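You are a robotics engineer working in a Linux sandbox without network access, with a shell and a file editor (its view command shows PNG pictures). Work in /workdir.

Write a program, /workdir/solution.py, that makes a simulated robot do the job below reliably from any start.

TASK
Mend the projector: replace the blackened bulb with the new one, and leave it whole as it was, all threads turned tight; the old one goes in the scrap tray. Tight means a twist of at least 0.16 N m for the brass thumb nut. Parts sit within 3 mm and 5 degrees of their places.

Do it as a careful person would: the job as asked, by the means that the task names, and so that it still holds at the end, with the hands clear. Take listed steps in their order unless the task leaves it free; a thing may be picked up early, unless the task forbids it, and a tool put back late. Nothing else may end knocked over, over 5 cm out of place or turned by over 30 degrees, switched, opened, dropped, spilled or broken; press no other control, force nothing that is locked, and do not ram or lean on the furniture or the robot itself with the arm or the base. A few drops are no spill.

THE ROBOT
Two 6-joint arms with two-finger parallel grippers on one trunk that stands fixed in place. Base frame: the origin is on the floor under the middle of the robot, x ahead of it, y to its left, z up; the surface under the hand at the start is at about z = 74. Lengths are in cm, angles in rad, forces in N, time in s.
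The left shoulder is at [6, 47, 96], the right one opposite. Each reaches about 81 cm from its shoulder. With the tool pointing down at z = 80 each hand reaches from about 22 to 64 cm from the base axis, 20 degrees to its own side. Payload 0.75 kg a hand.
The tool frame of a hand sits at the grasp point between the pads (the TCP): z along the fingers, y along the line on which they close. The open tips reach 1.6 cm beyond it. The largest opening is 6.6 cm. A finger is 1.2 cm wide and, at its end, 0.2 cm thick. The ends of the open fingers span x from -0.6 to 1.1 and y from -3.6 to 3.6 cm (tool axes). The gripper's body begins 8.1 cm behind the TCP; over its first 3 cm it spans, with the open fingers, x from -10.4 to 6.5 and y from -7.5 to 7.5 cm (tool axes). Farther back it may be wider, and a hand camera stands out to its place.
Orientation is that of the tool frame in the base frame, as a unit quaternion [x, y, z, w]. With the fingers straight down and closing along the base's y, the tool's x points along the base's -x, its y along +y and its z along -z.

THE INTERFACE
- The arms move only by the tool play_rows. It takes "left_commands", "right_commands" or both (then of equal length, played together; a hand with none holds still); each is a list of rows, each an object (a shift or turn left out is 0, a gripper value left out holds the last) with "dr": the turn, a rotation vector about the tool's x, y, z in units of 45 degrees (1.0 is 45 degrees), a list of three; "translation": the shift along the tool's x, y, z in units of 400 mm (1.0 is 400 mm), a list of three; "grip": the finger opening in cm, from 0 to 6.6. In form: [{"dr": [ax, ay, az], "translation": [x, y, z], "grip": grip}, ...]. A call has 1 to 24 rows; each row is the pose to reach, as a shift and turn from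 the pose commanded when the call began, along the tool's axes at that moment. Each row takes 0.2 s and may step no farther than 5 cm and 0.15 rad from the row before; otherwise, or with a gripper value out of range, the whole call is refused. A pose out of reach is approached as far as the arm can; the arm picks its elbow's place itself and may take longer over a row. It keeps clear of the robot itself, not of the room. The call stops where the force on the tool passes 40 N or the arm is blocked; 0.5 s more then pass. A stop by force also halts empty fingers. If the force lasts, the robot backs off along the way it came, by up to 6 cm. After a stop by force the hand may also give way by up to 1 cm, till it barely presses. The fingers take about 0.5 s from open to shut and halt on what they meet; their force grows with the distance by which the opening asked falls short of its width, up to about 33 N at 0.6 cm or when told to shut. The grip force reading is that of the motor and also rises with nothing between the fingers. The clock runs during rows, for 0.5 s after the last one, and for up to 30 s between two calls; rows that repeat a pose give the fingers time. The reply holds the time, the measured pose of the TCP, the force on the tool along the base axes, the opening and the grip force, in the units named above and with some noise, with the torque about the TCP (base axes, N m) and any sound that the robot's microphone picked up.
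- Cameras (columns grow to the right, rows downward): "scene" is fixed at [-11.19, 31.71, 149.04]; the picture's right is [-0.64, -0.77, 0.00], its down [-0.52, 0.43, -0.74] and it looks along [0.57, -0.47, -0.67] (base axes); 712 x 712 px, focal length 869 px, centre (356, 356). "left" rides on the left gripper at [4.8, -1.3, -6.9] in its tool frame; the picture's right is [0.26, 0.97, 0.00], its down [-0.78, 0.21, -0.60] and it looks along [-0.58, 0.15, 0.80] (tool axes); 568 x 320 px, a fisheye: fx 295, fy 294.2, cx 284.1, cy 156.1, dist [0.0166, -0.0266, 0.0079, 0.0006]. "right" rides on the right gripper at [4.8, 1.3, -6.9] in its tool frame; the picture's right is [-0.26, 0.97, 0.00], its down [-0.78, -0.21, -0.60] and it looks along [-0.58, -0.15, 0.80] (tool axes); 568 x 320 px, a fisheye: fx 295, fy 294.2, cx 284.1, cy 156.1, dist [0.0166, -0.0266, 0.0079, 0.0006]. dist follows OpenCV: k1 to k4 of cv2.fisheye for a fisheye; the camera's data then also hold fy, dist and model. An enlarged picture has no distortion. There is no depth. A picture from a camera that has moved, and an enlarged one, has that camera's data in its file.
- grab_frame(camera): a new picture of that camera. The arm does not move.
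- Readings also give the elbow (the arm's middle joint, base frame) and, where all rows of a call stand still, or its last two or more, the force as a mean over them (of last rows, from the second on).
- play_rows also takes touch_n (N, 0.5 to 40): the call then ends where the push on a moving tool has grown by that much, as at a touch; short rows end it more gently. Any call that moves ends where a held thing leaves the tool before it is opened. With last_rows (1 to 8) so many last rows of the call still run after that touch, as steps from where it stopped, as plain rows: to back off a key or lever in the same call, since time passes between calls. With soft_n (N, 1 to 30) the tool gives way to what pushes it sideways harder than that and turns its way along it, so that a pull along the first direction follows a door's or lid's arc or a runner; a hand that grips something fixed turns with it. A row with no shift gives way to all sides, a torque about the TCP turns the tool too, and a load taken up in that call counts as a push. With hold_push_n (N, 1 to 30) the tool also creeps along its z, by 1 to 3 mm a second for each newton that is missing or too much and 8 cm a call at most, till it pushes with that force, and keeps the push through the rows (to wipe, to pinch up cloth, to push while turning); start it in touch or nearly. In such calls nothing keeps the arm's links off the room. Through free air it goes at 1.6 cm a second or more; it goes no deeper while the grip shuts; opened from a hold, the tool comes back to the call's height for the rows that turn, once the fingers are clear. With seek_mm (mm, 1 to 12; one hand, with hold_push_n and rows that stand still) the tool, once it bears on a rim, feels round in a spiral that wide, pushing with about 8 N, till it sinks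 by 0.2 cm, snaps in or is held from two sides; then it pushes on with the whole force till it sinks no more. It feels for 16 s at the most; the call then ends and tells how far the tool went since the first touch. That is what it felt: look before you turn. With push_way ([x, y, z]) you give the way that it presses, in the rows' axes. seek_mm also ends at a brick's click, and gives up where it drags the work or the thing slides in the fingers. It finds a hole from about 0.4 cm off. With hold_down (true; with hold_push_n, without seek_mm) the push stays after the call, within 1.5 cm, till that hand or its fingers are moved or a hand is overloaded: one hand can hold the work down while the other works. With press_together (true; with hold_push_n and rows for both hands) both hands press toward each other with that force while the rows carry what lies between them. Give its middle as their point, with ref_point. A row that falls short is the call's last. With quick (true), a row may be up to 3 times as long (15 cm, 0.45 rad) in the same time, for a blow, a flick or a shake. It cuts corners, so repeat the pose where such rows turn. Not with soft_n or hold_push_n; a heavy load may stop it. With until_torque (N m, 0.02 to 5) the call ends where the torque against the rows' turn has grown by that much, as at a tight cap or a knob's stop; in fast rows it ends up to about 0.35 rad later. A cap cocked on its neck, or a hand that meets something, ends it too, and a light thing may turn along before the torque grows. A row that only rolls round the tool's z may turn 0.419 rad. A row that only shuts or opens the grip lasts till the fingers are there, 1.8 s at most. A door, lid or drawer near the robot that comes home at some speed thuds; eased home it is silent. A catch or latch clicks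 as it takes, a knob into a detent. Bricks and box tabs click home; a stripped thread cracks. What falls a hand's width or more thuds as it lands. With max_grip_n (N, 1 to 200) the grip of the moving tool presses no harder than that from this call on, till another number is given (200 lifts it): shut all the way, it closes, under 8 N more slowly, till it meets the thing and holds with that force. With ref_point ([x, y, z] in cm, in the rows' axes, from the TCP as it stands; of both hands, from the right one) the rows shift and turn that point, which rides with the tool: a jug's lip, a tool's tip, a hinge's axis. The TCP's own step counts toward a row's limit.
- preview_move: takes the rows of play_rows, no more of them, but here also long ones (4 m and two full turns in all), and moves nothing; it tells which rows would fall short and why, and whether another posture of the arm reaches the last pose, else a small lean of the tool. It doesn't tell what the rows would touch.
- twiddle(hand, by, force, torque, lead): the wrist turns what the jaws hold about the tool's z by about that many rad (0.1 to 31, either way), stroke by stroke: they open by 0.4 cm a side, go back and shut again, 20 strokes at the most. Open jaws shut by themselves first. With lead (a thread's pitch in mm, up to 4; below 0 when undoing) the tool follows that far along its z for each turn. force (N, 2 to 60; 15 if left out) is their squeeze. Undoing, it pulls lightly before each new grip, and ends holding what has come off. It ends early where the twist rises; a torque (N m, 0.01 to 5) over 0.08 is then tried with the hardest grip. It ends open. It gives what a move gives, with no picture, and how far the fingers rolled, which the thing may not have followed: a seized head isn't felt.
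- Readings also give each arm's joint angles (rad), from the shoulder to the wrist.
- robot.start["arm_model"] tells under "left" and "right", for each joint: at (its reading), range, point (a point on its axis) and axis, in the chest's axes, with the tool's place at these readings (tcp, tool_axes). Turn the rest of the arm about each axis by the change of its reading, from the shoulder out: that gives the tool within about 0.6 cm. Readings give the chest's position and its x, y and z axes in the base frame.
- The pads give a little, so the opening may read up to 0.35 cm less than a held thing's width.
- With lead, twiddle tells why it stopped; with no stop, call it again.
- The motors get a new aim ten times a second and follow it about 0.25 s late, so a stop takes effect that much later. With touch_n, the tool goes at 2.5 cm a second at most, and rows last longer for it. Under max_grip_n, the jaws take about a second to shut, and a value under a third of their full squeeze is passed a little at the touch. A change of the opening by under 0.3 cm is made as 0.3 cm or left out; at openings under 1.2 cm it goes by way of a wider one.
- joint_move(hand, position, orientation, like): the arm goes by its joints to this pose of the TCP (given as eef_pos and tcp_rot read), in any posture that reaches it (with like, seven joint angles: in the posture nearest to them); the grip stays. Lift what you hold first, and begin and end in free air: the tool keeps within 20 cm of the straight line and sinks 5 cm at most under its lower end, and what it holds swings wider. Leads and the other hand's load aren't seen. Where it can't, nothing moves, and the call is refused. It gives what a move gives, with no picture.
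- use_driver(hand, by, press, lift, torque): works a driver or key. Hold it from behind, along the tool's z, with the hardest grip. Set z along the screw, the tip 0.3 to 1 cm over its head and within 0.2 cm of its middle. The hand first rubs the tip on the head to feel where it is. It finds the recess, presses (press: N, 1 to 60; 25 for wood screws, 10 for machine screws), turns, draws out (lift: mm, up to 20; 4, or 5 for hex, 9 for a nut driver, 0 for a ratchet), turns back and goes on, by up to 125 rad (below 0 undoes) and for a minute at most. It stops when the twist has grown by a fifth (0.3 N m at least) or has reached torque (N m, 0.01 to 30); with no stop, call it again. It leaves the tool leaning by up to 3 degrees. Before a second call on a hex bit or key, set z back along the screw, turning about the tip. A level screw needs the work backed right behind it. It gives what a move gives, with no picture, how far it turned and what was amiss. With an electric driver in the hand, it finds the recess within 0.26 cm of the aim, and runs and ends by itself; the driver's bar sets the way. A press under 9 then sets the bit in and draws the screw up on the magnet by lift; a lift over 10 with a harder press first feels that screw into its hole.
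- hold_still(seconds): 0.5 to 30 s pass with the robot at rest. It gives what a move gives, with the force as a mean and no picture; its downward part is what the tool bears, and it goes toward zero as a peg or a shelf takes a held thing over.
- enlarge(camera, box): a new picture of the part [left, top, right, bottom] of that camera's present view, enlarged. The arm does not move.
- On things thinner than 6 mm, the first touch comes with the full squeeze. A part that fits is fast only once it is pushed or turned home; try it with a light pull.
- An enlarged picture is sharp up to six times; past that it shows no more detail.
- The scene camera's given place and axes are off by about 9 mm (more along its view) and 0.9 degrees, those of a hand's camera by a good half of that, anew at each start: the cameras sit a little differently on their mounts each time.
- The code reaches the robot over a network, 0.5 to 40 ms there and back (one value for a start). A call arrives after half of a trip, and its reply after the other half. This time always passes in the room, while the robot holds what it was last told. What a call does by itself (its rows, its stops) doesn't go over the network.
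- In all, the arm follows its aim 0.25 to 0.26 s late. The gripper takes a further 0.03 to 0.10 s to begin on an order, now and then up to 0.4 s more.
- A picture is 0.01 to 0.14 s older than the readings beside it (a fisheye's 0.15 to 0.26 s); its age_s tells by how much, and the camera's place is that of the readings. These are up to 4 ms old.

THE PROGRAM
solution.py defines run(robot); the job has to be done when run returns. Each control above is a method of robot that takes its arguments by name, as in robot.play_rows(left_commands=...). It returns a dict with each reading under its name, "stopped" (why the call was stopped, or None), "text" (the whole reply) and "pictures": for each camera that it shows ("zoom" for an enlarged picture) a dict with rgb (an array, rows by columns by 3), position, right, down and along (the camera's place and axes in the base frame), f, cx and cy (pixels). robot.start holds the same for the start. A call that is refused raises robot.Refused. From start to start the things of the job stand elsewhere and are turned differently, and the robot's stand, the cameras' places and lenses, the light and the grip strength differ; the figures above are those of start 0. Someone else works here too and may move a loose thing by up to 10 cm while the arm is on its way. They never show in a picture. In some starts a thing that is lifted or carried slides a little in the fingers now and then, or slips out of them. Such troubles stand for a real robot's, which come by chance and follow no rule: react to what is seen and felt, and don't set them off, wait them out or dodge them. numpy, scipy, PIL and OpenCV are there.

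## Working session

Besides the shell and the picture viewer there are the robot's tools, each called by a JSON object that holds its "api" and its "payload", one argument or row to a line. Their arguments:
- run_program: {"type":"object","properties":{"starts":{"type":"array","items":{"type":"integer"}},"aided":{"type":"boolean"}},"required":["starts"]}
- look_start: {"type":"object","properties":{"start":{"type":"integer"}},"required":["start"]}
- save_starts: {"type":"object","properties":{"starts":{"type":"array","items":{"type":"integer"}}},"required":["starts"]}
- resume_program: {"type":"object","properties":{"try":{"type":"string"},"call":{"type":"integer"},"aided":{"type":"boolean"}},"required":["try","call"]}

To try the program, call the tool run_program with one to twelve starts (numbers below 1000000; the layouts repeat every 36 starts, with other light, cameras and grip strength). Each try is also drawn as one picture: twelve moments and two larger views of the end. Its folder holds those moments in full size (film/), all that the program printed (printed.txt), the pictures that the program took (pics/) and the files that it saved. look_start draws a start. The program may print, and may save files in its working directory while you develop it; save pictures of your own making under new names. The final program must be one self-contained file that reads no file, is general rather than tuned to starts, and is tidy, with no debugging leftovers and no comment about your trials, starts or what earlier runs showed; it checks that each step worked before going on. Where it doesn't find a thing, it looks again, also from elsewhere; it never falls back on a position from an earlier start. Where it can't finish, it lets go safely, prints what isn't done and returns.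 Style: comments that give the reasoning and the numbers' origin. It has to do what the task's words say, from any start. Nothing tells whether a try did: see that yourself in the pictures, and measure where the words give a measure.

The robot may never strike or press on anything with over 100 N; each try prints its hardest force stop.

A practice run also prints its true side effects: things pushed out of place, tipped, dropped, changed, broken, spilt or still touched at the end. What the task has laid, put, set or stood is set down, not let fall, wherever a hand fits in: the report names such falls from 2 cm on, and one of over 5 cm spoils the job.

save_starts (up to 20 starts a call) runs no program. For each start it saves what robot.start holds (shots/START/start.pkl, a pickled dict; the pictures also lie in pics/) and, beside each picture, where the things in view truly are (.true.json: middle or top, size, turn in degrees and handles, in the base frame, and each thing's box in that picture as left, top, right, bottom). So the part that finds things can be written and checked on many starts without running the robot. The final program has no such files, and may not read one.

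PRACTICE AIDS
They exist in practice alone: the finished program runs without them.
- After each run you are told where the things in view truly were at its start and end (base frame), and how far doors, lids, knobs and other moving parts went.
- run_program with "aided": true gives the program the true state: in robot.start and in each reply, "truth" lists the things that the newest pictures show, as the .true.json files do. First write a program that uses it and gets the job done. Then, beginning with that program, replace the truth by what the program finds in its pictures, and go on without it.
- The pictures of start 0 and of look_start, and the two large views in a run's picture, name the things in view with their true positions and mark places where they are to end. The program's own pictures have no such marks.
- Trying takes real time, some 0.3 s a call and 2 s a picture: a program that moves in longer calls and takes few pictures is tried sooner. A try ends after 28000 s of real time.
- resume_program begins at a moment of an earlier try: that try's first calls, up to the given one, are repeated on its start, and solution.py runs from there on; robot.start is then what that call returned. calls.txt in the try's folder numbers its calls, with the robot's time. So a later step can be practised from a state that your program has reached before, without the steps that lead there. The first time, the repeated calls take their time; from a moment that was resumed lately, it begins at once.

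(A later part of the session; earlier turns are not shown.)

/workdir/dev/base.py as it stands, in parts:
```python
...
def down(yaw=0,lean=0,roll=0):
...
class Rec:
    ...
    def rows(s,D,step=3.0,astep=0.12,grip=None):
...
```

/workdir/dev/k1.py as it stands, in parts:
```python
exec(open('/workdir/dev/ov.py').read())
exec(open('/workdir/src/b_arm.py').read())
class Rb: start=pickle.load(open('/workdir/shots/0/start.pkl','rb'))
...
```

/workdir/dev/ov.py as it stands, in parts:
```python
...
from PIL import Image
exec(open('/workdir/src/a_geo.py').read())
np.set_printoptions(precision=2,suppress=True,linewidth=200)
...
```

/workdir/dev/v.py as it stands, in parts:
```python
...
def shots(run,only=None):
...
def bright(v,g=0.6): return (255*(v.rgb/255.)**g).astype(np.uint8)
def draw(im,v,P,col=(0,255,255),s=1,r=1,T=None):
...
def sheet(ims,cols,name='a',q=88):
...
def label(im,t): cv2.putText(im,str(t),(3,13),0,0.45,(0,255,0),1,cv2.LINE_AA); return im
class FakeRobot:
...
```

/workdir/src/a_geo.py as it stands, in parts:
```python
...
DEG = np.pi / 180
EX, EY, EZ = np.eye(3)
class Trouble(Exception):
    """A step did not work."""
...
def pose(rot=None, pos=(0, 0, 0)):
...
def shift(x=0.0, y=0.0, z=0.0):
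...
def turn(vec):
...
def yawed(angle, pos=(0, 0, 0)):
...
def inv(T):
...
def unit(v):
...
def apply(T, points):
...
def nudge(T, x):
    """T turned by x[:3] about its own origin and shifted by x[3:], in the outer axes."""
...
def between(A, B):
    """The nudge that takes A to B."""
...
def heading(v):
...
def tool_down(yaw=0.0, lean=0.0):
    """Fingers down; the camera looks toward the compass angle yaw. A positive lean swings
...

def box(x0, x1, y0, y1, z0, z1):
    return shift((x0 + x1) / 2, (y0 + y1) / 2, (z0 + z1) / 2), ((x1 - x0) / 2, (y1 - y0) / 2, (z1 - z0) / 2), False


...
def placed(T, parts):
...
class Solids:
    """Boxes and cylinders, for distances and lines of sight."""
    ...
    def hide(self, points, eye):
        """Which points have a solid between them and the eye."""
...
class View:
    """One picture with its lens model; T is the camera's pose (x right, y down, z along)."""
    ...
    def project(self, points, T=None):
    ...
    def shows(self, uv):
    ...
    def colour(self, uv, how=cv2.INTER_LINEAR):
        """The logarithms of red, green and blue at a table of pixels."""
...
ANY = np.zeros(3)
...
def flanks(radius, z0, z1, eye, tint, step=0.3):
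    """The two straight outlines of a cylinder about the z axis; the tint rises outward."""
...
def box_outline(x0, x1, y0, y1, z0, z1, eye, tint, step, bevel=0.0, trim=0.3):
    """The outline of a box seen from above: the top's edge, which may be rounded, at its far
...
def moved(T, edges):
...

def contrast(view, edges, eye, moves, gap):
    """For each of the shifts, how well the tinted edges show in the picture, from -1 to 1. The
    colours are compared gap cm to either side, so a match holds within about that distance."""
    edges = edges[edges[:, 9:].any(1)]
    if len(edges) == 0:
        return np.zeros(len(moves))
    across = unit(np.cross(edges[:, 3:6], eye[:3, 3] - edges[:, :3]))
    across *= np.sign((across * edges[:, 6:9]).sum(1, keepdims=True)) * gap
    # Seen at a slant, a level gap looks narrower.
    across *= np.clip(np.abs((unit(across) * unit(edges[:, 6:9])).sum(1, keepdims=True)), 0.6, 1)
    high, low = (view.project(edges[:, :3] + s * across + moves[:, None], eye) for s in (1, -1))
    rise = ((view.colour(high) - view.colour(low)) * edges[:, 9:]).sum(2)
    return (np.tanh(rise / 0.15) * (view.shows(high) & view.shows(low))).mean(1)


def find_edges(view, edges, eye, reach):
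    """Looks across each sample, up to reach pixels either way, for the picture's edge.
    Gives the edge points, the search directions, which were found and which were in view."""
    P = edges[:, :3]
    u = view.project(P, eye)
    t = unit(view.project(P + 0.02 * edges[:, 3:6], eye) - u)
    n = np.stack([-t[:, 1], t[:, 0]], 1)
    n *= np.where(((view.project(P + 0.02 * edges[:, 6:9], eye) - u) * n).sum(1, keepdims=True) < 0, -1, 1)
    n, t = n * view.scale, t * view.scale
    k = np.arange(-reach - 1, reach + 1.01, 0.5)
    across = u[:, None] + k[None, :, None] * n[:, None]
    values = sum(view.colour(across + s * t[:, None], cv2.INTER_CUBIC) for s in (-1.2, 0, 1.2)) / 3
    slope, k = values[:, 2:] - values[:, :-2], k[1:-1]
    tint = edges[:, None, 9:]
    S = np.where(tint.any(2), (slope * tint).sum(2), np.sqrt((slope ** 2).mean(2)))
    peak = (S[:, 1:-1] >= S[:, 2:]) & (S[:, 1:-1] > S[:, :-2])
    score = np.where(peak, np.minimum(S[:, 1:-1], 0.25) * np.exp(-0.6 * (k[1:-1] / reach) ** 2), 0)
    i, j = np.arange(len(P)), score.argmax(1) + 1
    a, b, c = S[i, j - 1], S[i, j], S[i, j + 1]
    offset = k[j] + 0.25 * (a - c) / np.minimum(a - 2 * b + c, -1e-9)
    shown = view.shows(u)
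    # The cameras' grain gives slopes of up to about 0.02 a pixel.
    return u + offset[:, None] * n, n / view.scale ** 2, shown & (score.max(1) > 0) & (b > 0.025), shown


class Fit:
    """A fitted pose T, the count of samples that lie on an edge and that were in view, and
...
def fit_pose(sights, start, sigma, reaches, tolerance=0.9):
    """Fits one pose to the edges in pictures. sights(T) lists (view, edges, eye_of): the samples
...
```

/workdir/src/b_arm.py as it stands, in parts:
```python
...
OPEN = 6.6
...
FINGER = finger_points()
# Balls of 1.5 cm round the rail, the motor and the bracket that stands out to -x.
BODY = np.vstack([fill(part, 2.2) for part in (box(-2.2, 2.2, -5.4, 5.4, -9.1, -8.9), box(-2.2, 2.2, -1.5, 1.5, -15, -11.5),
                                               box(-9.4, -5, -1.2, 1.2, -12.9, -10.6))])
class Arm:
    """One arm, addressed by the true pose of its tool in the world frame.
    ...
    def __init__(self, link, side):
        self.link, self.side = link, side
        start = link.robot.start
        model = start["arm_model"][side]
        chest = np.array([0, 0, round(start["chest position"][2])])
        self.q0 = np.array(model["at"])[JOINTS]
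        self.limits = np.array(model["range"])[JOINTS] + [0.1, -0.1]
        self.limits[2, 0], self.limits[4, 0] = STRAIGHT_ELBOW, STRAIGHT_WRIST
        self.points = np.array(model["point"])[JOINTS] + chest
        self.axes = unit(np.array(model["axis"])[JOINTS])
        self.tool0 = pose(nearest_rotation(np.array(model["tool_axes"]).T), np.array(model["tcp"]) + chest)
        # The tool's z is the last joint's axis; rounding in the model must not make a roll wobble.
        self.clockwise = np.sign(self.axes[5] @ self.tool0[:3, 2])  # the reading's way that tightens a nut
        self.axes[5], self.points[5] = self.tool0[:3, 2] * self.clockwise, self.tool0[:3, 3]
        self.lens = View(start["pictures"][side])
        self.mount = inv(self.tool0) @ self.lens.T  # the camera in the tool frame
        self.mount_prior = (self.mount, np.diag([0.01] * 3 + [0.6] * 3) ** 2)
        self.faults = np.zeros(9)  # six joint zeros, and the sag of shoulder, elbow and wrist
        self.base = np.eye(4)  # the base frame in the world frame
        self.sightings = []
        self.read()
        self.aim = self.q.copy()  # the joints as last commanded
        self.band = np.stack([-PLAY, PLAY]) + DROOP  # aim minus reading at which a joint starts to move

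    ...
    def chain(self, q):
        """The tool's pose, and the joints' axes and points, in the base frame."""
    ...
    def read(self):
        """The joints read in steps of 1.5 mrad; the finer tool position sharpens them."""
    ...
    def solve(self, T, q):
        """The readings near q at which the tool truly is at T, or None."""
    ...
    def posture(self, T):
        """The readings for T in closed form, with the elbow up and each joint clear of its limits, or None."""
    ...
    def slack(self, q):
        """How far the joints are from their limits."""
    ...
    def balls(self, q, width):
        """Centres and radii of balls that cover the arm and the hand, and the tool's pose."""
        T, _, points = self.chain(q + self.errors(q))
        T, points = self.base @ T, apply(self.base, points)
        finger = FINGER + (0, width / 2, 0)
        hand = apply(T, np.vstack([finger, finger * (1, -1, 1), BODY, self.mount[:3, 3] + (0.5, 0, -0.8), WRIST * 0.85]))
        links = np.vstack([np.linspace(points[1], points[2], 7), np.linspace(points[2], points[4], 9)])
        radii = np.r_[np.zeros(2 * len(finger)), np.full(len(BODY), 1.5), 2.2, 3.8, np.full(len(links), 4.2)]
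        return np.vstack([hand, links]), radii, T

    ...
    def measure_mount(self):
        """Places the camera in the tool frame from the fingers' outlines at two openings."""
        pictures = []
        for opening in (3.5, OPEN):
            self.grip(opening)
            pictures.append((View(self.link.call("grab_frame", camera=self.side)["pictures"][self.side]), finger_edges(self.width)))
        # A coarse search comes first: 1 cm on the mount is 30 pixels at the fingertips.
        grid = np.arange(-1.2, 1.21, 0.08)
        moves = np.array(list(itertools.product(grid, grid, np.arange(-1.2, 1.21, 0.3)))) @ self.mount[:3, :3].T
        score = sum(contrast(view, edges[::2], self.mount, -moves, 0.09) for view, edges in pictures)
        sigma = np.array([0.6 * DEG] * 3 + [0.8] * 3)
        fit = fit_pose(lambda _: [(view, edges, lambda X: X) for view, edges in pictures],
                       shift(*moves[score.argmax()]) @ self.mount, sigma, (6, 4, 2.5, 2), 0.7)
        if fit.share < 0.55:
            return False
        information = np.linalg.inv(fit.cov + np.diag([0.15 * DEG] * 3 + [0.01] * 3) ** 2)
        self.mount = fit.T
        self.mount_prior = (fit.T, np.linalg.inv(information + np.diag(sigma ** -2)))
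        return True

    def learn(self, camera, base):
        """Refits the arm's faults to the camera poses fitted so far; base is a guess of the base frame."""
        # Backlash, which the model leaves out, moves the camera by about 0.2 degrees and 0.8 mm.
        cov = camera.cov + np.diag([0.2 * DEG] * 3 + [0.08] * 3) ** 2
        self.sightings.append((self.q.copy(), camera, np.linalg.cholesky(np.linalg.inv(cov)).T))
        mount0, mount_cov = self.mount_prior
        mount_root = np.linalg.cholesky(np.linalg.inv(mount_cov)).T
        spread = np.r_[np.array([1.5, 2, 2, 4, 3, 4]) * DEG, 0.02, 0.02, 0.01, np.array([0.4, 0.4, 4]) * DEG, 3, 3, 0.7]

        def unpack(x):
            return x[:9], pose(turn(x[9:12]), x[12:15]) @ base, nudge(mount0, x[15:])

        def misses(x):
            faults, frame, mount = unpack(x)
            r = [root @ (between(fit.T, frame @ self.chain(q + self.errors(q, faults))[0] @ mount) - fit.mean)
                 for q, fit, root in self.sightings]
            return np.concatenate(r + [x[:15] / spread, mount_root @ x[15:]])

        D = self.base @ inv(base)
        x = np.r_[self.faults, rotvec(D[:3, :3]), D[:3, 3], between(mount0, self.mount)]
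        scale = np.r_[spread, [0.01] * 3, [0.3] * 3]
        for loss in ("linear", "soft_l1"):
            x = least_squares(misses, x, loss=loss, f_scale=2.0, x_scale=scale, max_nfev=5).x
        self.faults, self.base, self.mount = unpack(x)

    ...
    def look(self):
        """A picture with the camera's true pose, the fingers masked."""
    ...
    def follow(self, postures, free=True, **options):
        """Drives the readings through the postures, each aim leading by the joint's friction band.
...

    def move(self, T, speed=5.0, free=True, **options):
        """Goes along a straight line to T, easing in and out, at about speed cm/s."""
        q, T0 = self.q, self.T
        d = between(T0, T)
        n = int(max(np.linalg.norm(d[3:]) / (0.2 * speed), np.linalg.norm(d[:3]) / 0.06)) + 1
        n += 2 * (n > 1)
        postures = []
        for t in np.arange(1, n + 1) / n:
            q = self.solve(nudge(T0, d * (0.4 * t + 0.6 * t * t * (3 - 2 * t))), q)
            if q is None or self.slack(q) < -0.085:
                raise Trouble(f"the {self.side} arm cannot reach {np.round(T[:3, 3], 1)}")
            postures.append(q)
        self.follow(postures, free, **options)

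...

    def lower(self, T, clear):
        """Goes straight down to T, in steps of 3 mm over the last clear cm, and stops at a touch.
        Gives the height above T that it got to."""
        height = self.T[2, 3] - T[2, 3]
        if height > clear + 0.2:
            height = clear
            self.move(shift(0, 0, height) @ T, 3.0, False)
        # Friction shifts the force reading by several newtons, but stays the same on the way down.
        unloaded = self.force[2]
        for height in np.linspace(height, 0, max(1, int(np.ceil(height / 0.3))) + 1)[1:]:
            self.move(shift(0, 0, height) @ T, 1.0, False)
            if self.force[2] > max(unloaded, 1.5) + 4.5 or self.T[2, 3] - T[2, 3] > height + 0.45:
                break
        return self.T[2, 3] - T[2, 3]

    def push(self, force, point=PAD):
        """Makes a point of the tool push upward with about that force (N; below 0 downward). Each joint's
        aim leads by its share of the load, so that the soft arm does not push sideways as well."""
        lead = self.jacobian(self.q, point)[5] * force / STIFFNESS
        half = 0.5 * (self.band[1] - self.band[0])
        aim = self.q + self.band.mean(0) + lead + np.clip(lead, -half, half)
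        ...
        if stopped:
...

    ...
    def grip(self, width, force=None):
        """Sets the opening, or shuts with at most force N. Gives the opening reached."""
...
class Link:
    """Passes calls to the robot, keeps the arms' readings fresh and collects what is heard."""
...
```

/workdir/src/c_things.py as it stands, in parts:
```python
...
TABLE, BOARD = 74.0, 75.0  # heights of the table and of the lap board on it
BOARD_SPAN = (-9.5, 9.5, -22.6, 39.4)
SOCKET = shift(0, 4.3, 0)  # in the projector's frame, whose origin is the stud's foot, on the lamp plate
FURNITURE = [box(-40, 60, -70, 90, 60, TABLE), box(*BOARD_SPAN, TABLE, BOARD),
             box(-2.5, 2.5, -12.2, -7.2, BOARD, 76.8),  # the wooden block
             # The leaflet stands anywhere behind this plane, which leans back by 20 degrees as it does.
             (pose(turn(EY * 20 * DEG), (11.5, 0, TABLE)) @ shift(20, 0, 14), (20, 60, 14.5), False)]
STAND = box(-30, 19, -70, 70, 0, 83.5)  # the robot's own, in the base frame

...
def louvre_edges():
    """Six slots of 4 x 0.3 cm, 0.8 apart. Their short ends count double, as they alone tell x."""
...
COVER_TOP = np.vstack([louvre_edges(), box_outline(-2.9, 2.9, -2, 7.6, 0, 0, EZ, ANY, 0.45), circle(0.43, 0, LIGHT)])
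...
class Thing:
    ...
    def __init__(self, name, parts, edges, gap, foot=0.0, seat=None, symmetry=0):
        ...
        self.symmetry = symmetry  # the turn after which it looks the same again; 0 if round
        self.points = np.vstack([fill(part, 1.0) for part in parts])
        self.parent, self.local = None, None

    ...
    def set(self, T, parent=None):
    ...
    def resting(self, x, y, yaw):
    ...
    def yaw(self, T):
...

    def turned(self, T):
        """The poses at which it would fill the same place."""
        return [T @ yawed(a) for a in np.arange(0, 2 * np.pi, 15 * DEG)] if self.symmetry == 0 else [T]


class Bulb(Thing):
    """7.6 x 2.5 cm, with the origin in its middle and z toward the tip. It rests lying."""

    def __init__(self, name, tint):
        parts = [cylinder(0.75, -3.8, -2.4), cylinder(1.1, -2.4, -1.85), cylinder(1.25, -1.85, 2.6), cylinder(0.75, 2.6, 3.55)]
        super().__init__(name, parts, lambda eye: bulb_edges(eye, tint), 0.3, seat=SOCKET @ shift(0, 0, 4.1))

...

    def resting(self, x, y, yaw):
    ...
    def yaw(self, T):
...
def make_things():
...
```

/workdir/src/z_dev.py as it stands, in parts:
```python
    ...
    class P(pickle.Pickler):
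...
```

View /workdir/pics/a.jpg

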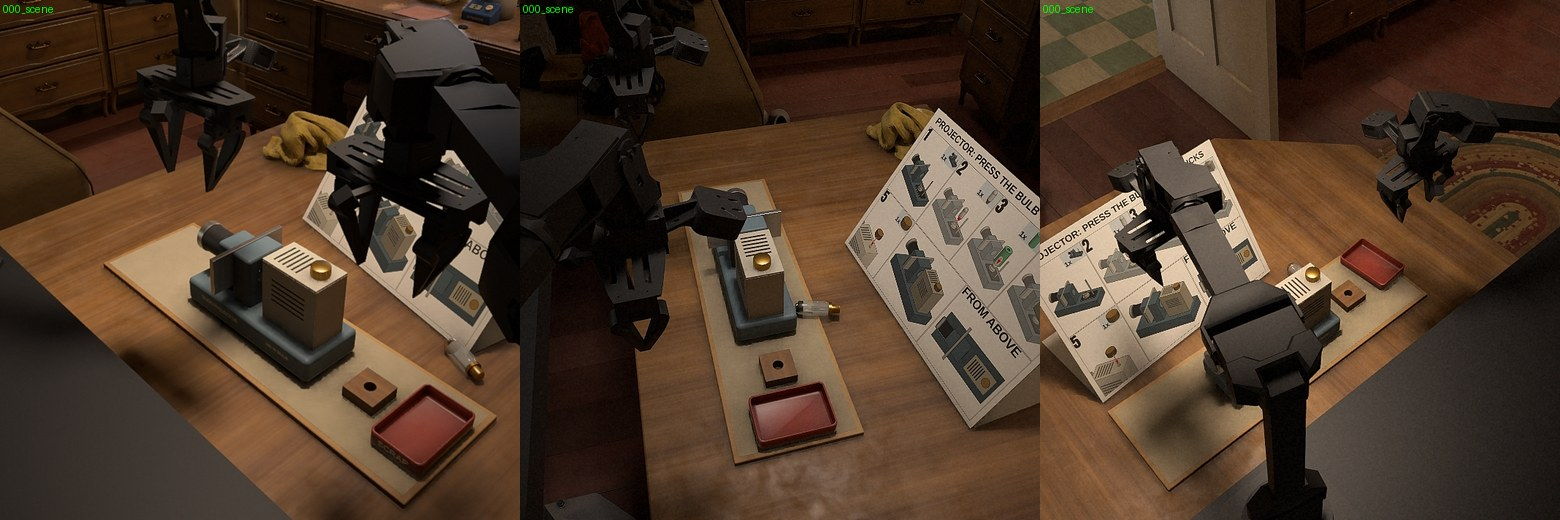

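```bash
cd /workdir && python3 - <<'E'
s=open('src/c_things.py').read()
a=s.index("FURNITURE = ["); b=s.index("STAND = ")
s=s[:a]+'''FURNITURE = [box(-40, 60, -70, 90, 60, TABLE), box(*BOARD_SPAN, TABLE, BOARD),
             box(-2.5, 2.5, -12.2, -7.2, BOARD, 76.8)]  # the last is the wooden block
# The leaflet, 26.5 cm high, stands anywhere behind this plane, which leans back by 20 degrees as it does.
LEAFLET = placed(pose(turn(EY * 20 * DEG), (0, 0, TABLE)), [box(0, 40, -60, 60, -1, 28.5)])
'''+s[b:]
open('src/c_things.py','w').write(s)
s=open('src/a_geo.py').read()
s=s.replace('''def box(x0,''','''def tipped(toward, angle):
    """The turn that tips an upright thing's top toward a compass angle."""
    return turn(np.array([-np.sin(toward), np.cos(toward), 0]) * angle)


def box(x0,''',1)
open('src/a_geo.py','w').write(s)
s=open('src/b_arm.py').read()
a=s.index("    def lower(self"); b=s.index("    def push(self")
s=s[:a]+'''    def advance(self, T, step=0.3):
        """Goes straight to T in short steps, and stops at a touch. Gives how far it stayed short."""
        start = self.T
        d = between(start, T)
        length, way = np.linalg.norm(d[3:]), unit(d[3:])
        # Friction shifts the force reading by several newtons, but stays the same on the way down.
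        unloaded = max(self.force[2], 1.5)
        for t in np.linspace(0, 1, int(length / step) + 2)[1:]:
            self.move(nudge(start, d * t), 5 * step, False)
            short = (T[:3, 3] - self.T[:3, 3]) @ way
            if self.force[2] > unloaded + 4.5 or short > (1 - t) * length + 0.45:
                break
        return short

'''+s[b:]
s=s.replace('''    def learn(self, camera, base):
        """Refits the arm's faults to the camera poses fitted so far; base is a guess of the base frame."""
''','''    def learn(self, camera):
        """Refits the arm's faults and its place in the world to the camera poses fitted so far."""
        if not self.sightings:
            self.base_prior = self.base = shift(*(camera.T - self.T @ self.mount)[:2, 3]) @ self.base
        base = self.base_prior
''')
s=s.replace("        self.base = np.eye(4)  # the base frame in the world frame\n","        self.base_prior = self.base = np.eye(4)  # the base frame in the world frame\n")
open('src/b_arm.py','w').write(s)
E
cat > src/d_room.py <<'E'


# ------------------------------------------------------------------ the room

def grid(half, step):
    """Level shifts of up to half cm either way."""
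    axis = np.arange(-round(half / step), round(half / step) + 1) * step
    return np.array(list(itertools.product(axis, axis, [0.0])))


def thinned(edges, most):
    edges = edges[edges[:, 9:].any(1)]
    return edges[np.linspace(0, len(edges) - 1, min(most, len(edges))).astype(int)]


class Room:
    """What is known of the things and the arms: finds things in pictures and moves the arms among them."""

    def __init__(self, robot):
        self.link = Link(robot)
        self.arms = self.link.arms = [Arm(self.link, side) for side in ("left", "right")]
        self.things = make_things()
        self.projector, self.cover, self.nut, self.glass, self.old, self.new, self.tray = self.things
        self.projector.set(self.projector.resting(0, 0, 0))
        for thing in (self.cover, self.nut, self.glass, self.old):
            thing.set(self.projector.T @ thing.seat, self.projector)
        self.leaflet_x = 11.5  # its foot leaves the board 2 cm of room

    def other(self, arm):
        return self.arms[arm is self.arms[0]]

    def load(self, arm):
        return next((thing for thing in self.things if thing.parent is arm), None)

    def parts(self, skip=()):
        return FURNITURE + [part for thing in self.things if thing.local is not None and thing not in skip
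                            for part in placed(thing.T, thing.parts)]

    def obstacles(self, *skip):
        return Solids(self.parts(skip) + placed(shift(self.leaflet_x), LEAFLET) + placed(self.arms[0].base, [STAND]))

    # Seeing.

    def visible(self, thing, T, eye):
        """The edge samples of a thing at T, and of all that sits on it, that nothing hides from the eye."""
        group = {thing: np.eye(4), **{t: t.local for t in self.things if t.parent is thing}}
        parts = self.parts(group) + [part for t, at in group.items() for part in placed(T @ at, t.parts)]
        edges = np.vstack([moved(at, t.edges(apply(inv(T @ at), eye))) for t, at in group.items()])
        return edges[~Solids(parts).hide(apply(T, edges[:, :3]), eye)]

    def fit(self, thing, view, start, sigma, frame=np.eye(4)):
        """Fits a thing's pose in the given frame. Adds a score: how well the tinted edges in view show."""
        eye = view.T[:3, 3]
        pixels = view.f[0] / view.scale / np.linalg.norm(eye - (frame @ start)[:3, 3])  # to the cm
        reach = np.clip(thing.gap * pixels, 3, 8)
        # The models hold to about half a millimetre.
        fit = fit_pose(lambda X: [(view, self.visible(thing, frame @ X, eye), lambda Y: inv(frame @ Y) @ view.T)],
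                       start, sigma, (reach, 0.7 * reach, 0.5 * reach, 2), np.clip(0.05 * pixels, 0.9, 1.4))
        fit.T = frame @ fit.T
        edges = thinned(moved(fit.T, self.visible(thing, fit.T, eye)), 200)
        edges = edges[view.shows(view.project(edges[:, :3]))]
        fit.score = contrast(view, edges, view.T, np.zeros((1, 3)), min(thing.gap, 4 / pixels))[0]
        return fit

    def match(self, thing, view, start, half, sigma):
        """Fits a thing that is within half cm of start; for the fit to count, most of what should show must."""
        edges = thinned(moved(start, self.visible(thing, start, view.T[:3, 3])), 90)
        moves = grid(half, min(0.8 * thing.gap, 0.2))
        score = contrast(view, edges, view.T, moves, thing.gap) - 0.03 * np.linalg.norm(moves, axis=1)
        fit = self.fit(thing, view, shift(*moves[score.argmax()]) @ start, sigma)
        fit.sure = fit.good >= 16 and fit.share > 0.5 and fit.score > 0.5
        return fit

    def levelled(self, thing, T):
        return thing.resting(T[0, 3], T[1, 3], thing.yaw(T))

    def sight(self, view, thing, half=1.0):
        """Places a thing anew from a picture, if it is about where it was. Tells whether it is."""
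        if thing.parent is None:
            # What is left of the arm's faults tilts things by a third of a degree and lifts them by 1.5 mm.
            fit = self.match(thing, view, self.levelled(thing, thing.T), half, thing.spread)
        else:
            self.sight(view, thing.parent, half)
            fit = self.match(thing, view, thing.T, 0.2, np.array([0.3 * DEG, 0.3 * DEG, 2 * DEG, 0.1, 0.1, 0.1]))
        if fit.sure:
            thing.set(fit.T, thing.parent)
        return fit.sure

    def sweep(self, thing, view, starts, half):
        """For each start, the best of the places within half cm, hidden or not, with its score; the best first."""
        moves, ranked = grid(half, 1.2 * thing.gap), []
        for T in starts:
            edges = thinned(moved(T, thing.edges(apply(inv(T), view.T[:3, 3]))), 37)
            if view.shows(view.project(edges[:, :3])).mean() > 0.2:
                score = contrast(view, edges, view.T, moves, thing.gap)
                ranked.append((score.max(), shift(*moves[score.argmax()]) @ T))
        return sorted(ranked, key=lambda entry: -entry[0])

    def search(self, view, thing, centre):
        """Looks for a thing at rest, turned any way, within 14 cm of a point. Tells whether it was found."""
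        step = thing.gap / 0.4 * 18 * DEG
        yaws = np.arange(0, thing.symmetry, step) if thing.symmetry else [0]
        starts = [thing.resting(*(centre + tile)[:2], yaw) for tile in grid(12, 4) for yaw in yaws]
        fits = [self.match(thing, view, self.levelled(thing, T), 1.0, thing.spread * [1, 1, 2, 1, 1, 1])
                for _, T in self.sweep(thing, view, starts, 2.0)[:6]]
        # Out of so many places a wrong one may fit by chance, so more is asked here.
        whole = len(thing.edges(np.array([20.0, 0, 20])))
        fits = [fit for fit in fits if fit.sure and fit.score > 0.65 and fit.good > 0.4 * whole]
        if fits:
            thing.set(max(fits, key=lambda fit: fit.score * fit.good).T)
            self.leaflet_x = max(self.leaflet_x, thing.T[0, 3] + 3.5)
        return bool(fits)

    def find(self, thing):
        """Looks for a loose thing round its last place, then all over the board, from several sides."""
        last = np.array([0, -10, BOARD]) if thing.local is None else np.r_[thing.T[:2, 3], BOARD]
        places = [np.array([x, y, BOARD]) for x in (-9, 9) for y in (-18, -6, 8, 21, 33)]
        for point in [last] + sorted(places, key=lambda p: np.linalg.norm(p - last)) + [last]:
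            arms = sorted(self.arms, key=lambda arm: np.linalg.norm(arm.shoulder - point) + 10 * (self.load(arm) is not None))
            for swing in (0, 80 * DEG, -80 * DEG)[:3 if point is last else 1]:
                arm = next((arm for arm in arms if self.look_at(arm, point + EZ * thing.foot, 17, swing)), None)
                if arm and self.search(arm.look(), thing, point):
                    return
        raise Trouble(f"the {thing.name} is nowhere to be seen")

    def vantage(self, arm, point, distance, yaw, sideways=0.0, room=2.5):
        """A pose that has the point distance cm ahead of the tool, in the part of the picture that the
        fingers leave free. The tool leans toward its shoulder as far as it must to get there."""
        home, load = heading(arm.shoulder - point), self.load(arm)
        solids, sights = self.obstacles(load), Solids(self.parts([load]))
        for lean in np.arange(0, 61, 6) * DEG:
            T = pose(tipped(home, lean) @ tipped(home + np.pi / 2, sideways) @ tool_down(yaw), point)
            T = T @ shift(0.43 * distance - 2, 0, -distance)
            q = arm.posture(T)
            if q is not None and arm.slack(q) > 0.1 and self.clearance(arm, q, arm.width, solids) > room:
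                return None if sights.hide((point + 2.5 * EZ)[None], (T @ arm.mount)[:3, 3])[0] else T
        return None

    def look_at(self, arm, point, distance, swing=0.0):
        """Brings the camera to see a point, looking about away from the shoulder plus swing. Tells whether it can."""
        for more in np.array([0, 40, -40, 80, -80, 130, -130]) * DEG:
            T = self.vantage(arm, point, distance, heading(point - arm.shoulder) + swing + more)
            if T is not None:
                self.rest(self.other(arm))
                self.travel(arm, T)
                if self.load(arm) is None and arm.width < OPEN - 0.4:
                    arm.grip(OPEN)
                return True
        return False

    # Calibration.

    def place_camera(self, view, half):
        """The camera's true pose from the cover's louvres, which are within half cm of where they should be."""
        cover = self.cover
        starts = [shift(*(tile + EZ * z)) @ cover.T @ shift(0, 4.4) @ yawed(a * DEG) @ shift(0, -4.4)
                  for tile in grid(half - 3, 6) for z in (-1.6, 0, 1.6) for a in (-7, 0, 7)]
        board = box_outline(*BOARD_SPAN, BOARD, BOARD, EZ * 100, ANY, 1.0)
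        sights = Solids(self.parts())

        def fit(edges, T, tilt, reaches):
            return fit_pose(lambda X: [(view, edges[~sights.hide(edges[:, :3], X[:3, 3])], lambda Y: Y)],
                            T, [tilt] * 3 + [3] * 3, reaches)

        # The slots repeat, so the places one slot on either side are tried as well.
        slots, top = moved(cover.T, louvre_edges()), moved(cover.T, COVER_TOP)
        guesses = [shift(0, dy) @ cover.T @ inv(T) @ view.T for _, T in self.sweep(cover, view, starts, 3)[:2] for dy in (0, -0.8, 0.8)]
        fits = [fit(top, fit(slots, T, 0.02, (2.5, 2)).T, 0.1, (3, 2, 1.5)) for T in guesses]
        best = max(fits, key=lambda f: f.good, default=Fit(view.T))
        return fit(np.vstack([top, board]), best.T, 0.1, (4, 3, 2, 1.5)) if best.good > 90 and best.share > 0.75 else None

    def calibrate(self, arm, half):
        """Learns an arm's faults from pictures of the cover in different postures. Tells whether it worked."""
        point = apply(self.cover.T, (0, 3, 0))
        ways = [(0, 0, 13), (65, 0, 10), (125, 25, 10), (-65, -25, 10), (-125, 0, 8), (0, 30, 8),
                (30, -30, 13), (-30, 10, 15), (95, -10, 13), (-95, 15, 13)]
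        for swing, sideways, distance in ways:
            T = self.vantage(arm, point, distance, heading(point - arm.shoulder) + swing * DEG, sideways * DEG, 4.0)
            if T is None:
                continue
            self.travel(arm, T)
            if arm.mount_measured or arm.measure_mount():
                camera = self.place_camera(arm.look(), 3 if arm.sightings else half)
                if camera:
                    arm.learn(camera)
            if len(arm.sightings) >= 6:
                break
        return len(arm.sightings) >= 4

    def survey(self):
        """Finds the projector with the left hand's camera and calibrates both arms on it."""
        left, right = self.arms
        # Nothing on the table is over 100.5 cm high, so these first moves need no map.
        right.move(self.rest_pose(right), 12)
        for x, y in ((43, 6), (43, 18), (43, -6), (35, 6), (51, 6)):
            # The world is first taken to lie where the hand is about to look.
            left.base = shift(-x, 3 - y)
            T = left.base @ pose(tipped(110 * DEG, 20 * DEG) @ tool_down(-45 * DEG), (x, y, 89.2)) @ shift(5, 0, -16)
            left.move(T, 12)
            camera = (left.mount_measured or left.measure_mount()) and self.place_camera(left.look(), 15)
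            if camera:
                left.learn(camera)
                break
        else:
            raise Trouble("the projector is nowhere to be seen")
        if not self.calibrate(left, 3):
            raise Trouble("the left arm could not be calibrated")
        self.rest(left)
        right.base = shift(*left.base[:2, 3])
        if not self.calibrate(right, 9):
            raise Trouble("the right arm could not be calibrated")

    # Moving.

    def clearance(self, arm, q, width, solids, other=None):
        """The least distance of an arm, with its load, from the solids, the other arm's balls and itself."""
        centres, radii, T = arm.balls(q, width)
        # The bracket can fold back onto the forearm.
        gaps = [(solids.distance(centres) - radii).min(), cdist(centres[radii == BODY_BALL], centres[-9:-3]).min() - 3.5]
        load = self.load(arm)
        if load:
            gaps.append(solids.distance(apply(T @ load.local, load.points)).min())
        if other:
            gaps.append((cdist(centres, other[0]) - radii[:, None] - other[1]).min())
        return min(gaps)

    def travel(self, arm, T):
        """Goes to T by the joints, raising the shoulder on the way as far as needed to keep clear."""
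        goal = arm.posture(T)
        goal = None if goal is None else arm.solve(T, goal)
        if goal is None:
            raise Trouble(f"the {arm.side} arm cannot reach {np.round(T[:3, 3], 1)}")
        other = self.other(arm)
        scene = (arm.width, self.obstacles(self.load(arm)), other.balls(other.q, other.width))
        first, last = self.clearance(arm, arm.q, *scene), self.clearance(arm, goal, *scene)
        up, options = -np.eye(6)[1], []
        for a, b in sorted(itertools.product((0, 0.1, 0.22, 0.4, 0.65), repeat=2), key=sum):
            postures, gone = arm.rows([arm.q, arm.q + a * up, goal + b * up, goal])
            # At speed the arm cuts corners by a centimetre or so; near the ends it is slow.
            needed = np.minimum(2.0, np.minimum(first + 0.2 * gone, last + 0.2 * (gone[-1] - gone)) - 0.25)
            options.append((min(self.clearance(arm, q, *scene) - need for q, need in zip(postures, needed)), postures))
            if options[-1][0] >= 0:
                break
        spare, postures = max(options, key=lambda option: option[0])
        if spare < -1.0:
            raise Trouble(f"the {arm.side} arm has no free way to {np.round(T[:3, 3], 1)}")
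        arm.follow(postures)
        if np.abs(arm.q - goal).max() > 0.06:
            arm.aim = arm.q.copy()
            raise Trouble(f"the {arm.side} arm fell short of {np.round(T[:3, 3], 1)}")

    def rest_pose(self, arm):
        """In front of its own shoulder and above everything."""
        return arm.base @ pose(tool_down(), (27, 1.03 * arm.points[1, 1], 106))

    def rest(self, arm):
        if np.linalg.norm(arm.T[:3, 3] - self.rest_pose(arm)[:3, 3]) > 5:
            self.travel(arm, self.rest_pose(arm))
E
python3 - <<'E'
s=open('/workdir/src/b_arm.py').read()
s=s.replace('''# Balls of 1.5 cm round the rail, the motor and the bracket that stands out to -x.
''','''# Balls round the rail, the motor and the bracket that stands out to -x.
BODY_BALL = 1.8
''').replace("np.full(len(BODY), 1.5)","np.full(len(BODY), BODY_BALL)")
s=s.replace('''    def move(self, T, speed''','''    def rows(self, corners):
        """Postures along straight pieces in joint space, easing in and out, at most 3 cm and
        0.13 rad apart. Gives them and the way gone at each, in cm."""
        dense = np.vstack([np.linspace(a, b, 8, endpoint=False) for a, b in zip(corners, corners[1:])] + [corners[-1]])
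        poses = [self.chain(q)[0] for q in dense]
        steps = np.array([between(A, B) for A, B in zip(poses, poses[1:])])
        sizes = np.maximum.reduce([np.linalg.norm(steps[:, 3:], axis=1), np.linalg.norm(steps[:, :3], axis=1) * 3 / 0.13,
                                   np.abs(np.diff(dense, axis=0)).max(1) * 3 / 0.16])
        marks = np.r_[0, np.cumsum(sizes + 1e-6)]
        count = np.arange(int(marks[-1] / 3) + 6)
        speeds = np.minimum(np.minimum(count + 1, 0.6 * (len(count) - count)), 3.5)
        gone = np.cumsum(speeds) / speeds.sum() * marks[-1]
        return np.column_stack([np.interp(gone, marks, column) for column in dense.T]), gone

    def move(self, T, speed''')
s=s.replace("        self.faults = np.zeros(9)","        self.mount_measured = False\n        self.faults = np.zeros(9)")
s=s.replace('''        self.mount = fit.T
''','''        self.mount, self.mount_measured = fit.T, True
''')
open('/workdir/src/b_arm.py','w').write(s)
s=open('/workdir/src/c_things.py').read()
s=s.replace('''        self.points = np''','''        # The spread of its pose at rest; what is left of an arm's faults makes it seem tilted and raised.
        self.spread = np.array([0.4 * DEG, 0.4 * DEG, 5 * DEG, 0.5, 0.5, 0.15])
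        self.points = np''')
s=s.replace("0.3, seat=SOCKET @ shift(0, 0, 4.1))","0.3, 1.25, SOCKET @ shift(0, 0, 4.1), 2 * np.pi)")
a=s.index("\n    def turned("); b=s.index("\n\nclass Bulb")
s=s[:a]+s[b:]
open('/workdir/src/c_things.py','w').write(s)
s=open('/workdir/src/d_room.py').read()
s=s.replace("            # What is left of the arm's faults tilts things by a third of a degree and lifts them by 1.5 mm.\n","")
open('/workdir/src/d_room.py','w').write(s)
E
cat > dev/q1.py <<'E'
exec(open('/workdir/dev/v.py').read())
def setup(state):
    room=Room(FakeRobot(0))
    if state>=1: room.nut.local=None; room.nut.parent=None
    if state>=2: room.cover.local=None; room.cover.parent=None
    if state>=3: room.glass.local=None; room.glass.parent=None
    if state>=4: room.old.local=None; room.old.parent=None
    return room
def show(room,v,th,fit,tag):
    im=cv2.resize(bright(v),None,fx=1,fy=1,interpolation=cv2.INTER_CUBIC)
    E=moved(fit.T,room.visible(th,fit.T,v.T[:3,3]))
    m,n,ok,seen=find_edges(v,E,v.T,2); r=np.abs(((v.project(E[:,:3])-m)*n).sum(1)); g=ok&(r<1.2)
    draw(im,v,E[g,:3],(0,255,0),1,1); draw(im,v,E[seen&~g,:3],(255,0,255),1,1)
    return label(im,f'{tag} {fit.good}/{fit.shown} {fit.score:.2f}')
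if __name__=='__main__':
  ims=[]
  for run,items in (('011_start0',[(20,0),(25,0),(177,1)]),('012_start0',[(218,2),(228,2),(237,2),(259,3),(266,3),(278,3)]),('013_start0',[(324,4),(337,4),(349,4)])):
    V=shots(run,[k for k,_ in items])
    for k,st in items:
        v=V[k]; room=setup(st); t=time.time()
        fit=room.match(room.projector,v,room.projector.T,1.0,room.projector.spread)
        print(k,fit.good,fit.shown,round(fit.score,2),between(room.projector.T,fit.T)*np.r_[[1/DEG]*3,1,1,1],round(time.time()-t,2))
        ims.append(show(room,v,room.projector,fit,k))
  sheet(ims,3)
E
python3 dev/q1.py
```

```text
20 191 241 0.95 [-0.41  0.24  0.06 -0.05 -0.07  0.03] 0.2
25 158 193 0.98 [ 0.32 -0.19  0.05  0.06  0.04  0.02] 0.12
177 103 175 0.86 [-0.08  0.09  0.29 -0.13 -0.05  0.02] 0.12
218 163 216 0.78 [ 0.06 -0.37 -0.58  0.01 -0.05  0.05] 0.06
228 152 218 0.87 [ 0.14 -0.52 -0.39  0.28  0.12 -0.06] 0.06
237 114 181 0.94 [-0.31  0.24  0.41 -0.06  0.04  0.1 ] 0.06
259 124 172 0.76 [ 0.28 -0.16 -0.77  0.1  -0.07  0.15] 0.12
266 84 170 0.85 [ 0.29 -0.39 -1.33 -0.12  0.02  0.03] 0.12
278 58 143 0.28 [-0.12  0.44  2.07  0.24 -0.02 -0.  ] 0.12
324 130 156 0.96 [ 0.1  -0.22 -1.8  -0.42  0.24  0.21] 0.17
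337 96 135 0.91 [ 0.24 -0.17 -1.82 -0.87  0.18  0.08] 0.14
349 7 18 0.99 [-0.02  0.02  1.85  0.03  0.4  -0.03] 0.14
```

View /workdir/pics/a.jpg

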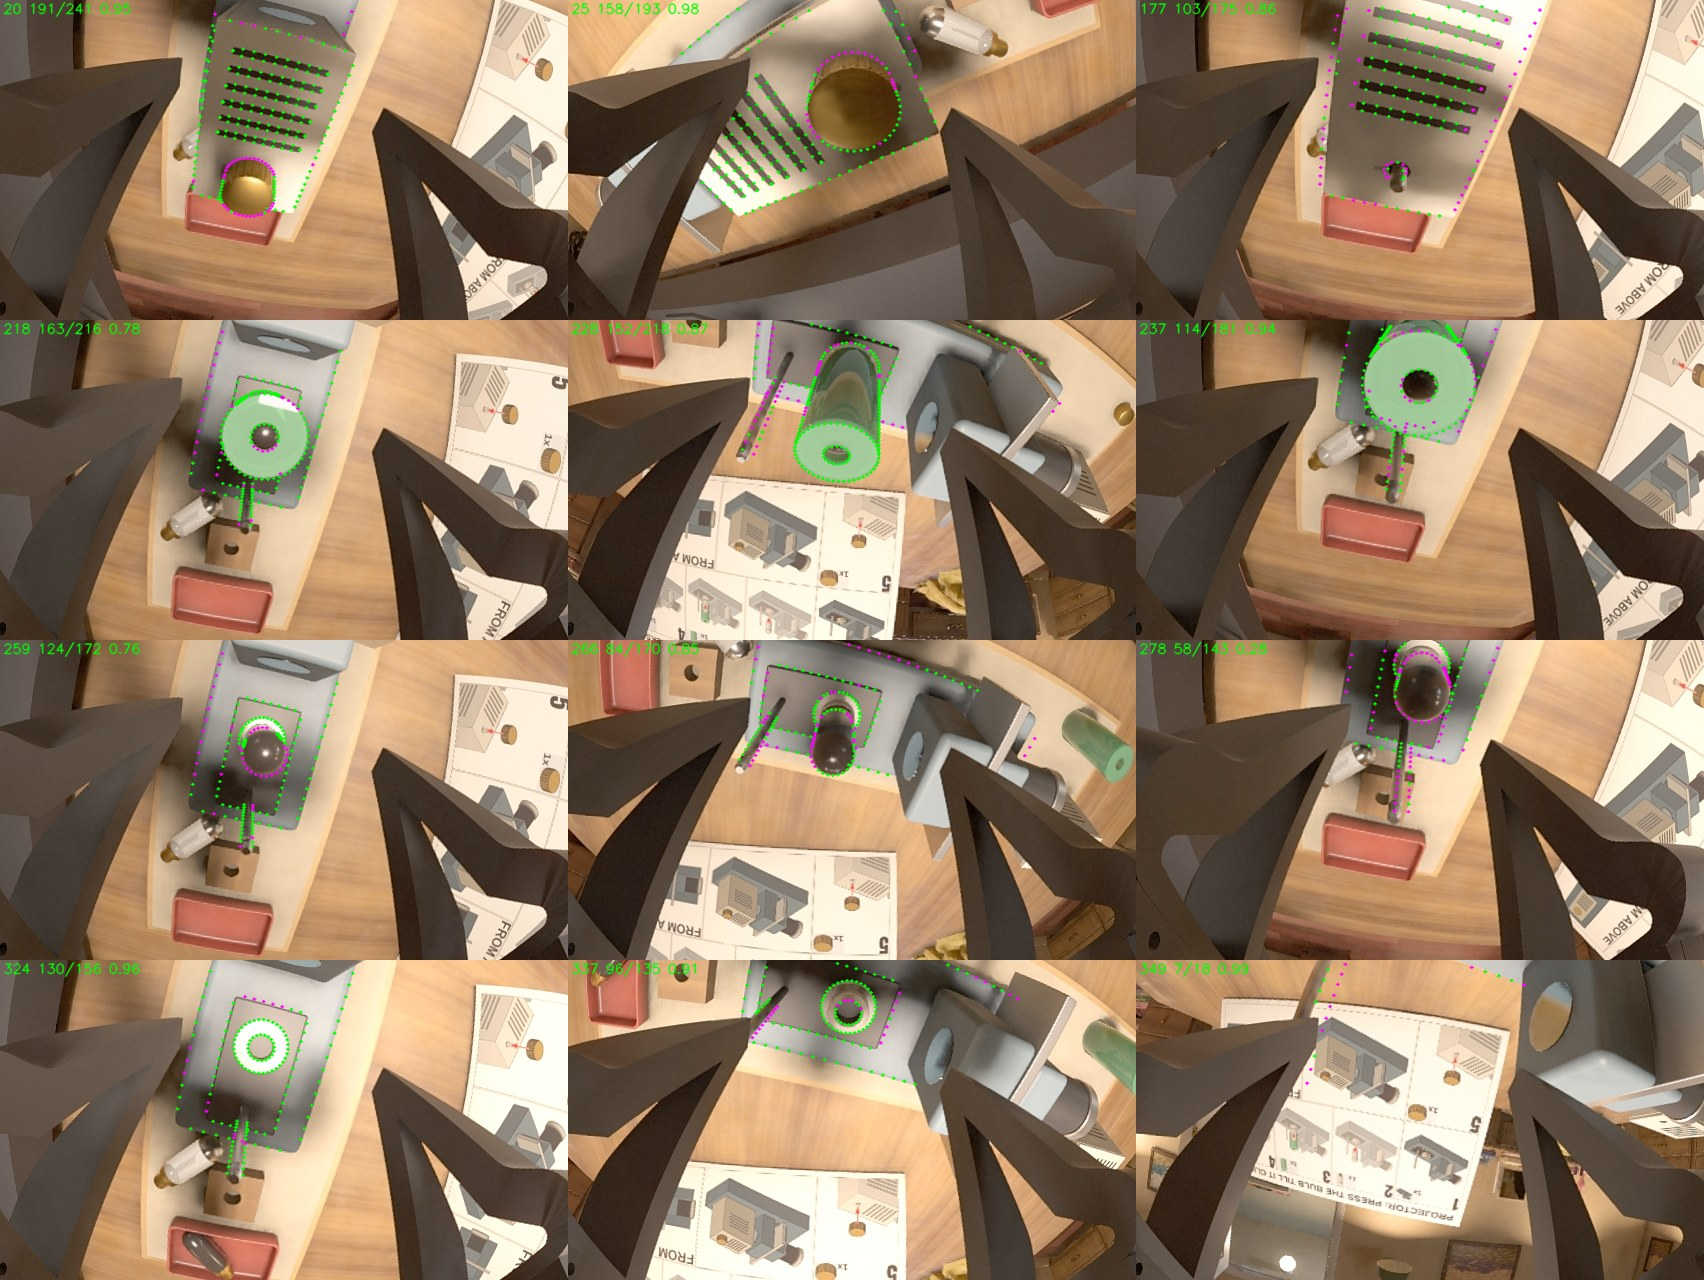

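```bash
cd /workdir && python3 - <<'E'
s=open('/workdir/src/a_geo.py').read()
a=s.index("def contrast("); b=s.index("def find_edges(")
s=s[:a]+'''def contrast(view, edges, eye, moves, gap):
    """For each of the shifts, how well the edges show in the picture, from -1 to 1. The colours
    are compared gap cm to either side, so a match holds within about that distance."""
    if len(edges) == 0:
        return np.zeros(len(moves))
    across = unit(np.cross(edges[:, 3:6], eye[:3, 3] - edges[:, :3]))
    across *= np.sign((across * edges[:, 6:9]).sum(1, keepdims=True)) * gap
    # Seen at a slant, a level gap looks narrower.
    across *= np.clip(np.abs((unit(across) * unit(edges[:, 6:9])).sum(1, keepdims=True)), 0.6, 1)
    high, low = (view.project(edges[:, :3] + s * across + moves[:, None], eye) for s in (1, -1))
    change = view.colour(high) - view.colour(low)
    rise = np.where(edges[:, 9:].any(1), (change * edges[:, 9:]).sum(2), 0.6 * np.abs(change).mean(2) - 0.03)
    return (np.tanh(rise / 0.15) * (view.shows(high) & view.shows(low))).mean(1)


'''+s[b:]
open('/workdir/src/a_geo.py','w').write(s)
s=open('/workdir/src/d_room.py').read()
s=s.replace('''def thinned(edges, most):
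    edges = edges[edges[:, 9:].any(1)]
    return edges[np.linspace(0, len(edges) - 1, min(most, len(edges))).astype(int)]
''','''def tinted(edges):
    return edges[edges[:, 9:].any(1)]


def thinned(edges, most):
    return edges[np.linspace(0, len(edges) - 1, min(most, len(edges))).astype(int)]
''')
a=s.index("    def fit(self"); b=s.index("    def levelled(")
s=s[:a]+'''    def fit(self, thing, view, start, sigma, reach, frame=np.eye(4)):
        """Fits a thing whose edges are within reach cm of where start puts them; start and sigma are
        in the given frame. The fit is sure if most of what should show does, with the right tints."""
        eye = view.T[:3, 3]
        pixels = view.f[0] / np.linalg.norm(eye - (frame @ start)[:3, 3])  # to the cm
        reach = max(3.0, reach * pixels)
        # The models hold to about half a millimetre.
        fit = fit_pose(lambda X: [(view, self.visible(thing, frame @ X, eye), lambda Y: inv(frame @ Y) @ view.T)],
                       start, sigma, (reach, 0.5 * reach + 1, 2), np.clip(0.05 * pixels, 0.9, 1.4))
        fit.T = frame @ fit.T
        edges = tinted(moved(fit.T, self.visible(thing, fit.T, eye)))
        edges = edges[view.shows(view.project(edges[:, :3]))]
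        fit.score = contrast(view, edges, view.T, np.zeros((1, 3)), min(thing.gap, 3 / pixels))[0]
        fit.sure = fit.good >= 20 and fit.share > 0.5 and fit.score > 0.5
        return fit

    def match(self, thing, view, start, half, sigma):
        """Fits a thing that is within half cm of start, from the three likeliest places."""
        moves, eye, guesses = grid(half, 0.1), view.T[:3, 3], []
        fine = max(0.13, 1.8 * np.linalg.norm(eye - start[:3, 3]) / view.f[0])
        for yaw in np.array([0, -0.6, 0.6] if thing.symmetry else [0]) * sigma[2]:
            T = nudge(start, np.r_[EZ * yaw, 0, 0, 0])
            edges = thinned(moved(T, self.visible(thing, T, eye)), 150)
            score = sum(contrast(view, edges, view.T, moves, gap) for gap in (fine, thing.gap))
            score -= 0.05 * np.linalg.norm(moves, axis=1)
            for _ in range(2):
                move = moves[score.argmax()]
                guesses.append((score.max(), shift(*move) @ T))
                score[np.linalg.norm(moves - move, axis=1) < 0.25] -= 2
        guesses.sort(key=lambda guess: -guess[0])
        return max((self.fit(thing, view, T, sigma, 0.15) for _, T in guesses[:3]), key=lambda fit: fit.good * fit.score)

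'''+s[b:]
s=s.replace("edges = thinned(moved(T, thing.edges(apply(inv(T), view.T[:3, 3]))), 37)","edges = thinned(tinted(moved(T, thing.edges(apply(inv(T), view.T[:3, 3])))), 37)")
s=s.replace('''        edges = np.vstack([moved(at, t.edges(apply(inv(T @ at), eye))) for t, at in group.items()])
''','''        # In its socket the blackened bulb does not stand out against the lamp plate.
        edges = np.vstack([moved(at, t.edges(apply(inv(T @ at), eye))) for t, at in group.items() if t is thing or t is not self.old])
''')
open('/workdir/src/d_room.py','w').write(s)
E
python3 dev/q1.py
cat > dev/q2.py <<'E'
# joint fit of the projector's dimensions on zoom pictures
exec(open('/workdir/dev/q1.py').read().split("if __name__")[0])
V=shots('013_start0',[325,326,332,333,338,339,344,324,331,337,343]); V.update(shots('012_start0',[260,263,267,270,274]))
ims=[]
for k in (324,325,331,332,337,338,343,344):
    v=V[k]; room=setup(4); P=room.projector
    if v.kind=='enlarge':
        pic=pickle.load(open('/workdir/runs/013_start0/log.pkl','rb'))
        g=V[k-1]; 
        v.T=g.T@inv(View(dict(list(pic[g.call-1][2]['pictures'].values())[0],rgb=g.rgb)).T)@View(dict(list(pic[v.call-1][2]['pictures'].values())[0],rgb=v.rgb)).T
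        im=bright(v); E=moved(last,room.visible(P,last,v.T[:3,3])); draw(im,v,E[:,:3],r=2); ims.append(cv2.resize(im,(400,400*im.shape[0]//im.shape[1]),interpolation=cv2.INTER_AREA))
    else:
        fit=room.match(P,v,P.T,1.0,P.spread); last=fit.T
        E=flanks(0.3,3,10,apply(inv(last),v.T[:3,3]),ANY,.5); E=moved(last,E)
        m,n,ok,seen=find_edges(v,E,v.T,4); r=((v.project(E[:,:3])-m)*n).sum(1); print(k,between(P.T,last)*np.r_[[1/DEG]*3,1,1,1],np.where(ok,r,np.nan).round(1))
sheet(ims,4,'b')
E
python3 dev/q2.py
```

```text
20 190 241 0.98 [-0.42  0.24  0.05 -0.05 -0.07  0.03] 0.62
25 165 194 0.98 [ 0.49 -0.29 -0.03  0.05  0.08 -0.01] 0.28
177 162 177 0.82 [ 0.01 -0.06  0.33  0.05 -0.04 -0.  ] 0.23
218 164 214 0.79 [-0.05 -0.32 -0.66  0.01 -0.04  0.06] 0.53
228 152 219 0.86 [ 0.04 -0.54 -0.51  0.24  0.1  -0.01] 0.53
237 107 182 0.93 [-0.35 -0.03  0.47 -0.01  0.01  0.1 ] 0.45
259 95 126 0.81 [ 0.05 -0.16 -0.85  0.09 -0.04  0.17] 0.22
266 74 120 0.79 [-0.11  0.08 -1.34 -0.04  0.09 -0.01] 0.21
278 71 93 0.96 [ 0.01 -0.02  0.08  0.04  0.02  0.18] 0.3
324 132 156 0.96 [ 0.11 -0.22 -1.8  -0.42  0.24  0.21] 0.45
337 96 134 0.9 [ 0.24 -0.15 -1.8  -0.87  0.18  0.08] 0.26
349 14 15 1.0 [ 0.03  0.01  0.02 -0.32 -0.12 -0.03] 0.23
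324 [ 0.11 -0.22 -1.8  -0.42  0.24  0.21] [-0.2 -0.3 -0.6  0.2  0.4  0.4  4.2  0.9  1.1  1.   0.9 -0.1  0.3  0.4 -0.   0.6  1.1  1.9  2.5  2.9  3.5  0.7  0.5  2.7 -0.3  3. ]
331 [-0.07  0.27 -1.18 -0.52  0.21  0.1 ] [ 1.9  2.1  2.1  2.2  0.4  0.8  1.   0.7  1.3 -0.9  2.2  2.5  2.2  0.   0.2 -0.1  0.2 -1.8 -1.9  0.2  0.  -1.3 -2.9 -1.5 -1.6  1.6]
337 [ 0.24 -0.15 -1.8  -0.87  0.18  0.08] [ 1.5  1.4  1.7  1.9  1.9  1.6  2.   1.9  1.9  2.2  nan  nan  nan -0.1  0.4 -0.3 -0.3  0.3 -0.3  nan  nan  nan  nan  nan  nan  nan]
343 [ 0.17 -0.05 -3.53 -0.1  -0.2   0.03] [-0.6 -0.5 -0.3  0.8  0.1  0.4  0.4  0.4  nan  nan  nan  nan  nan  nan  0.5  0.2  0.4  0.2 -0.1 -0.3 -0.4  nan  nan  nan  nan  nan]
```

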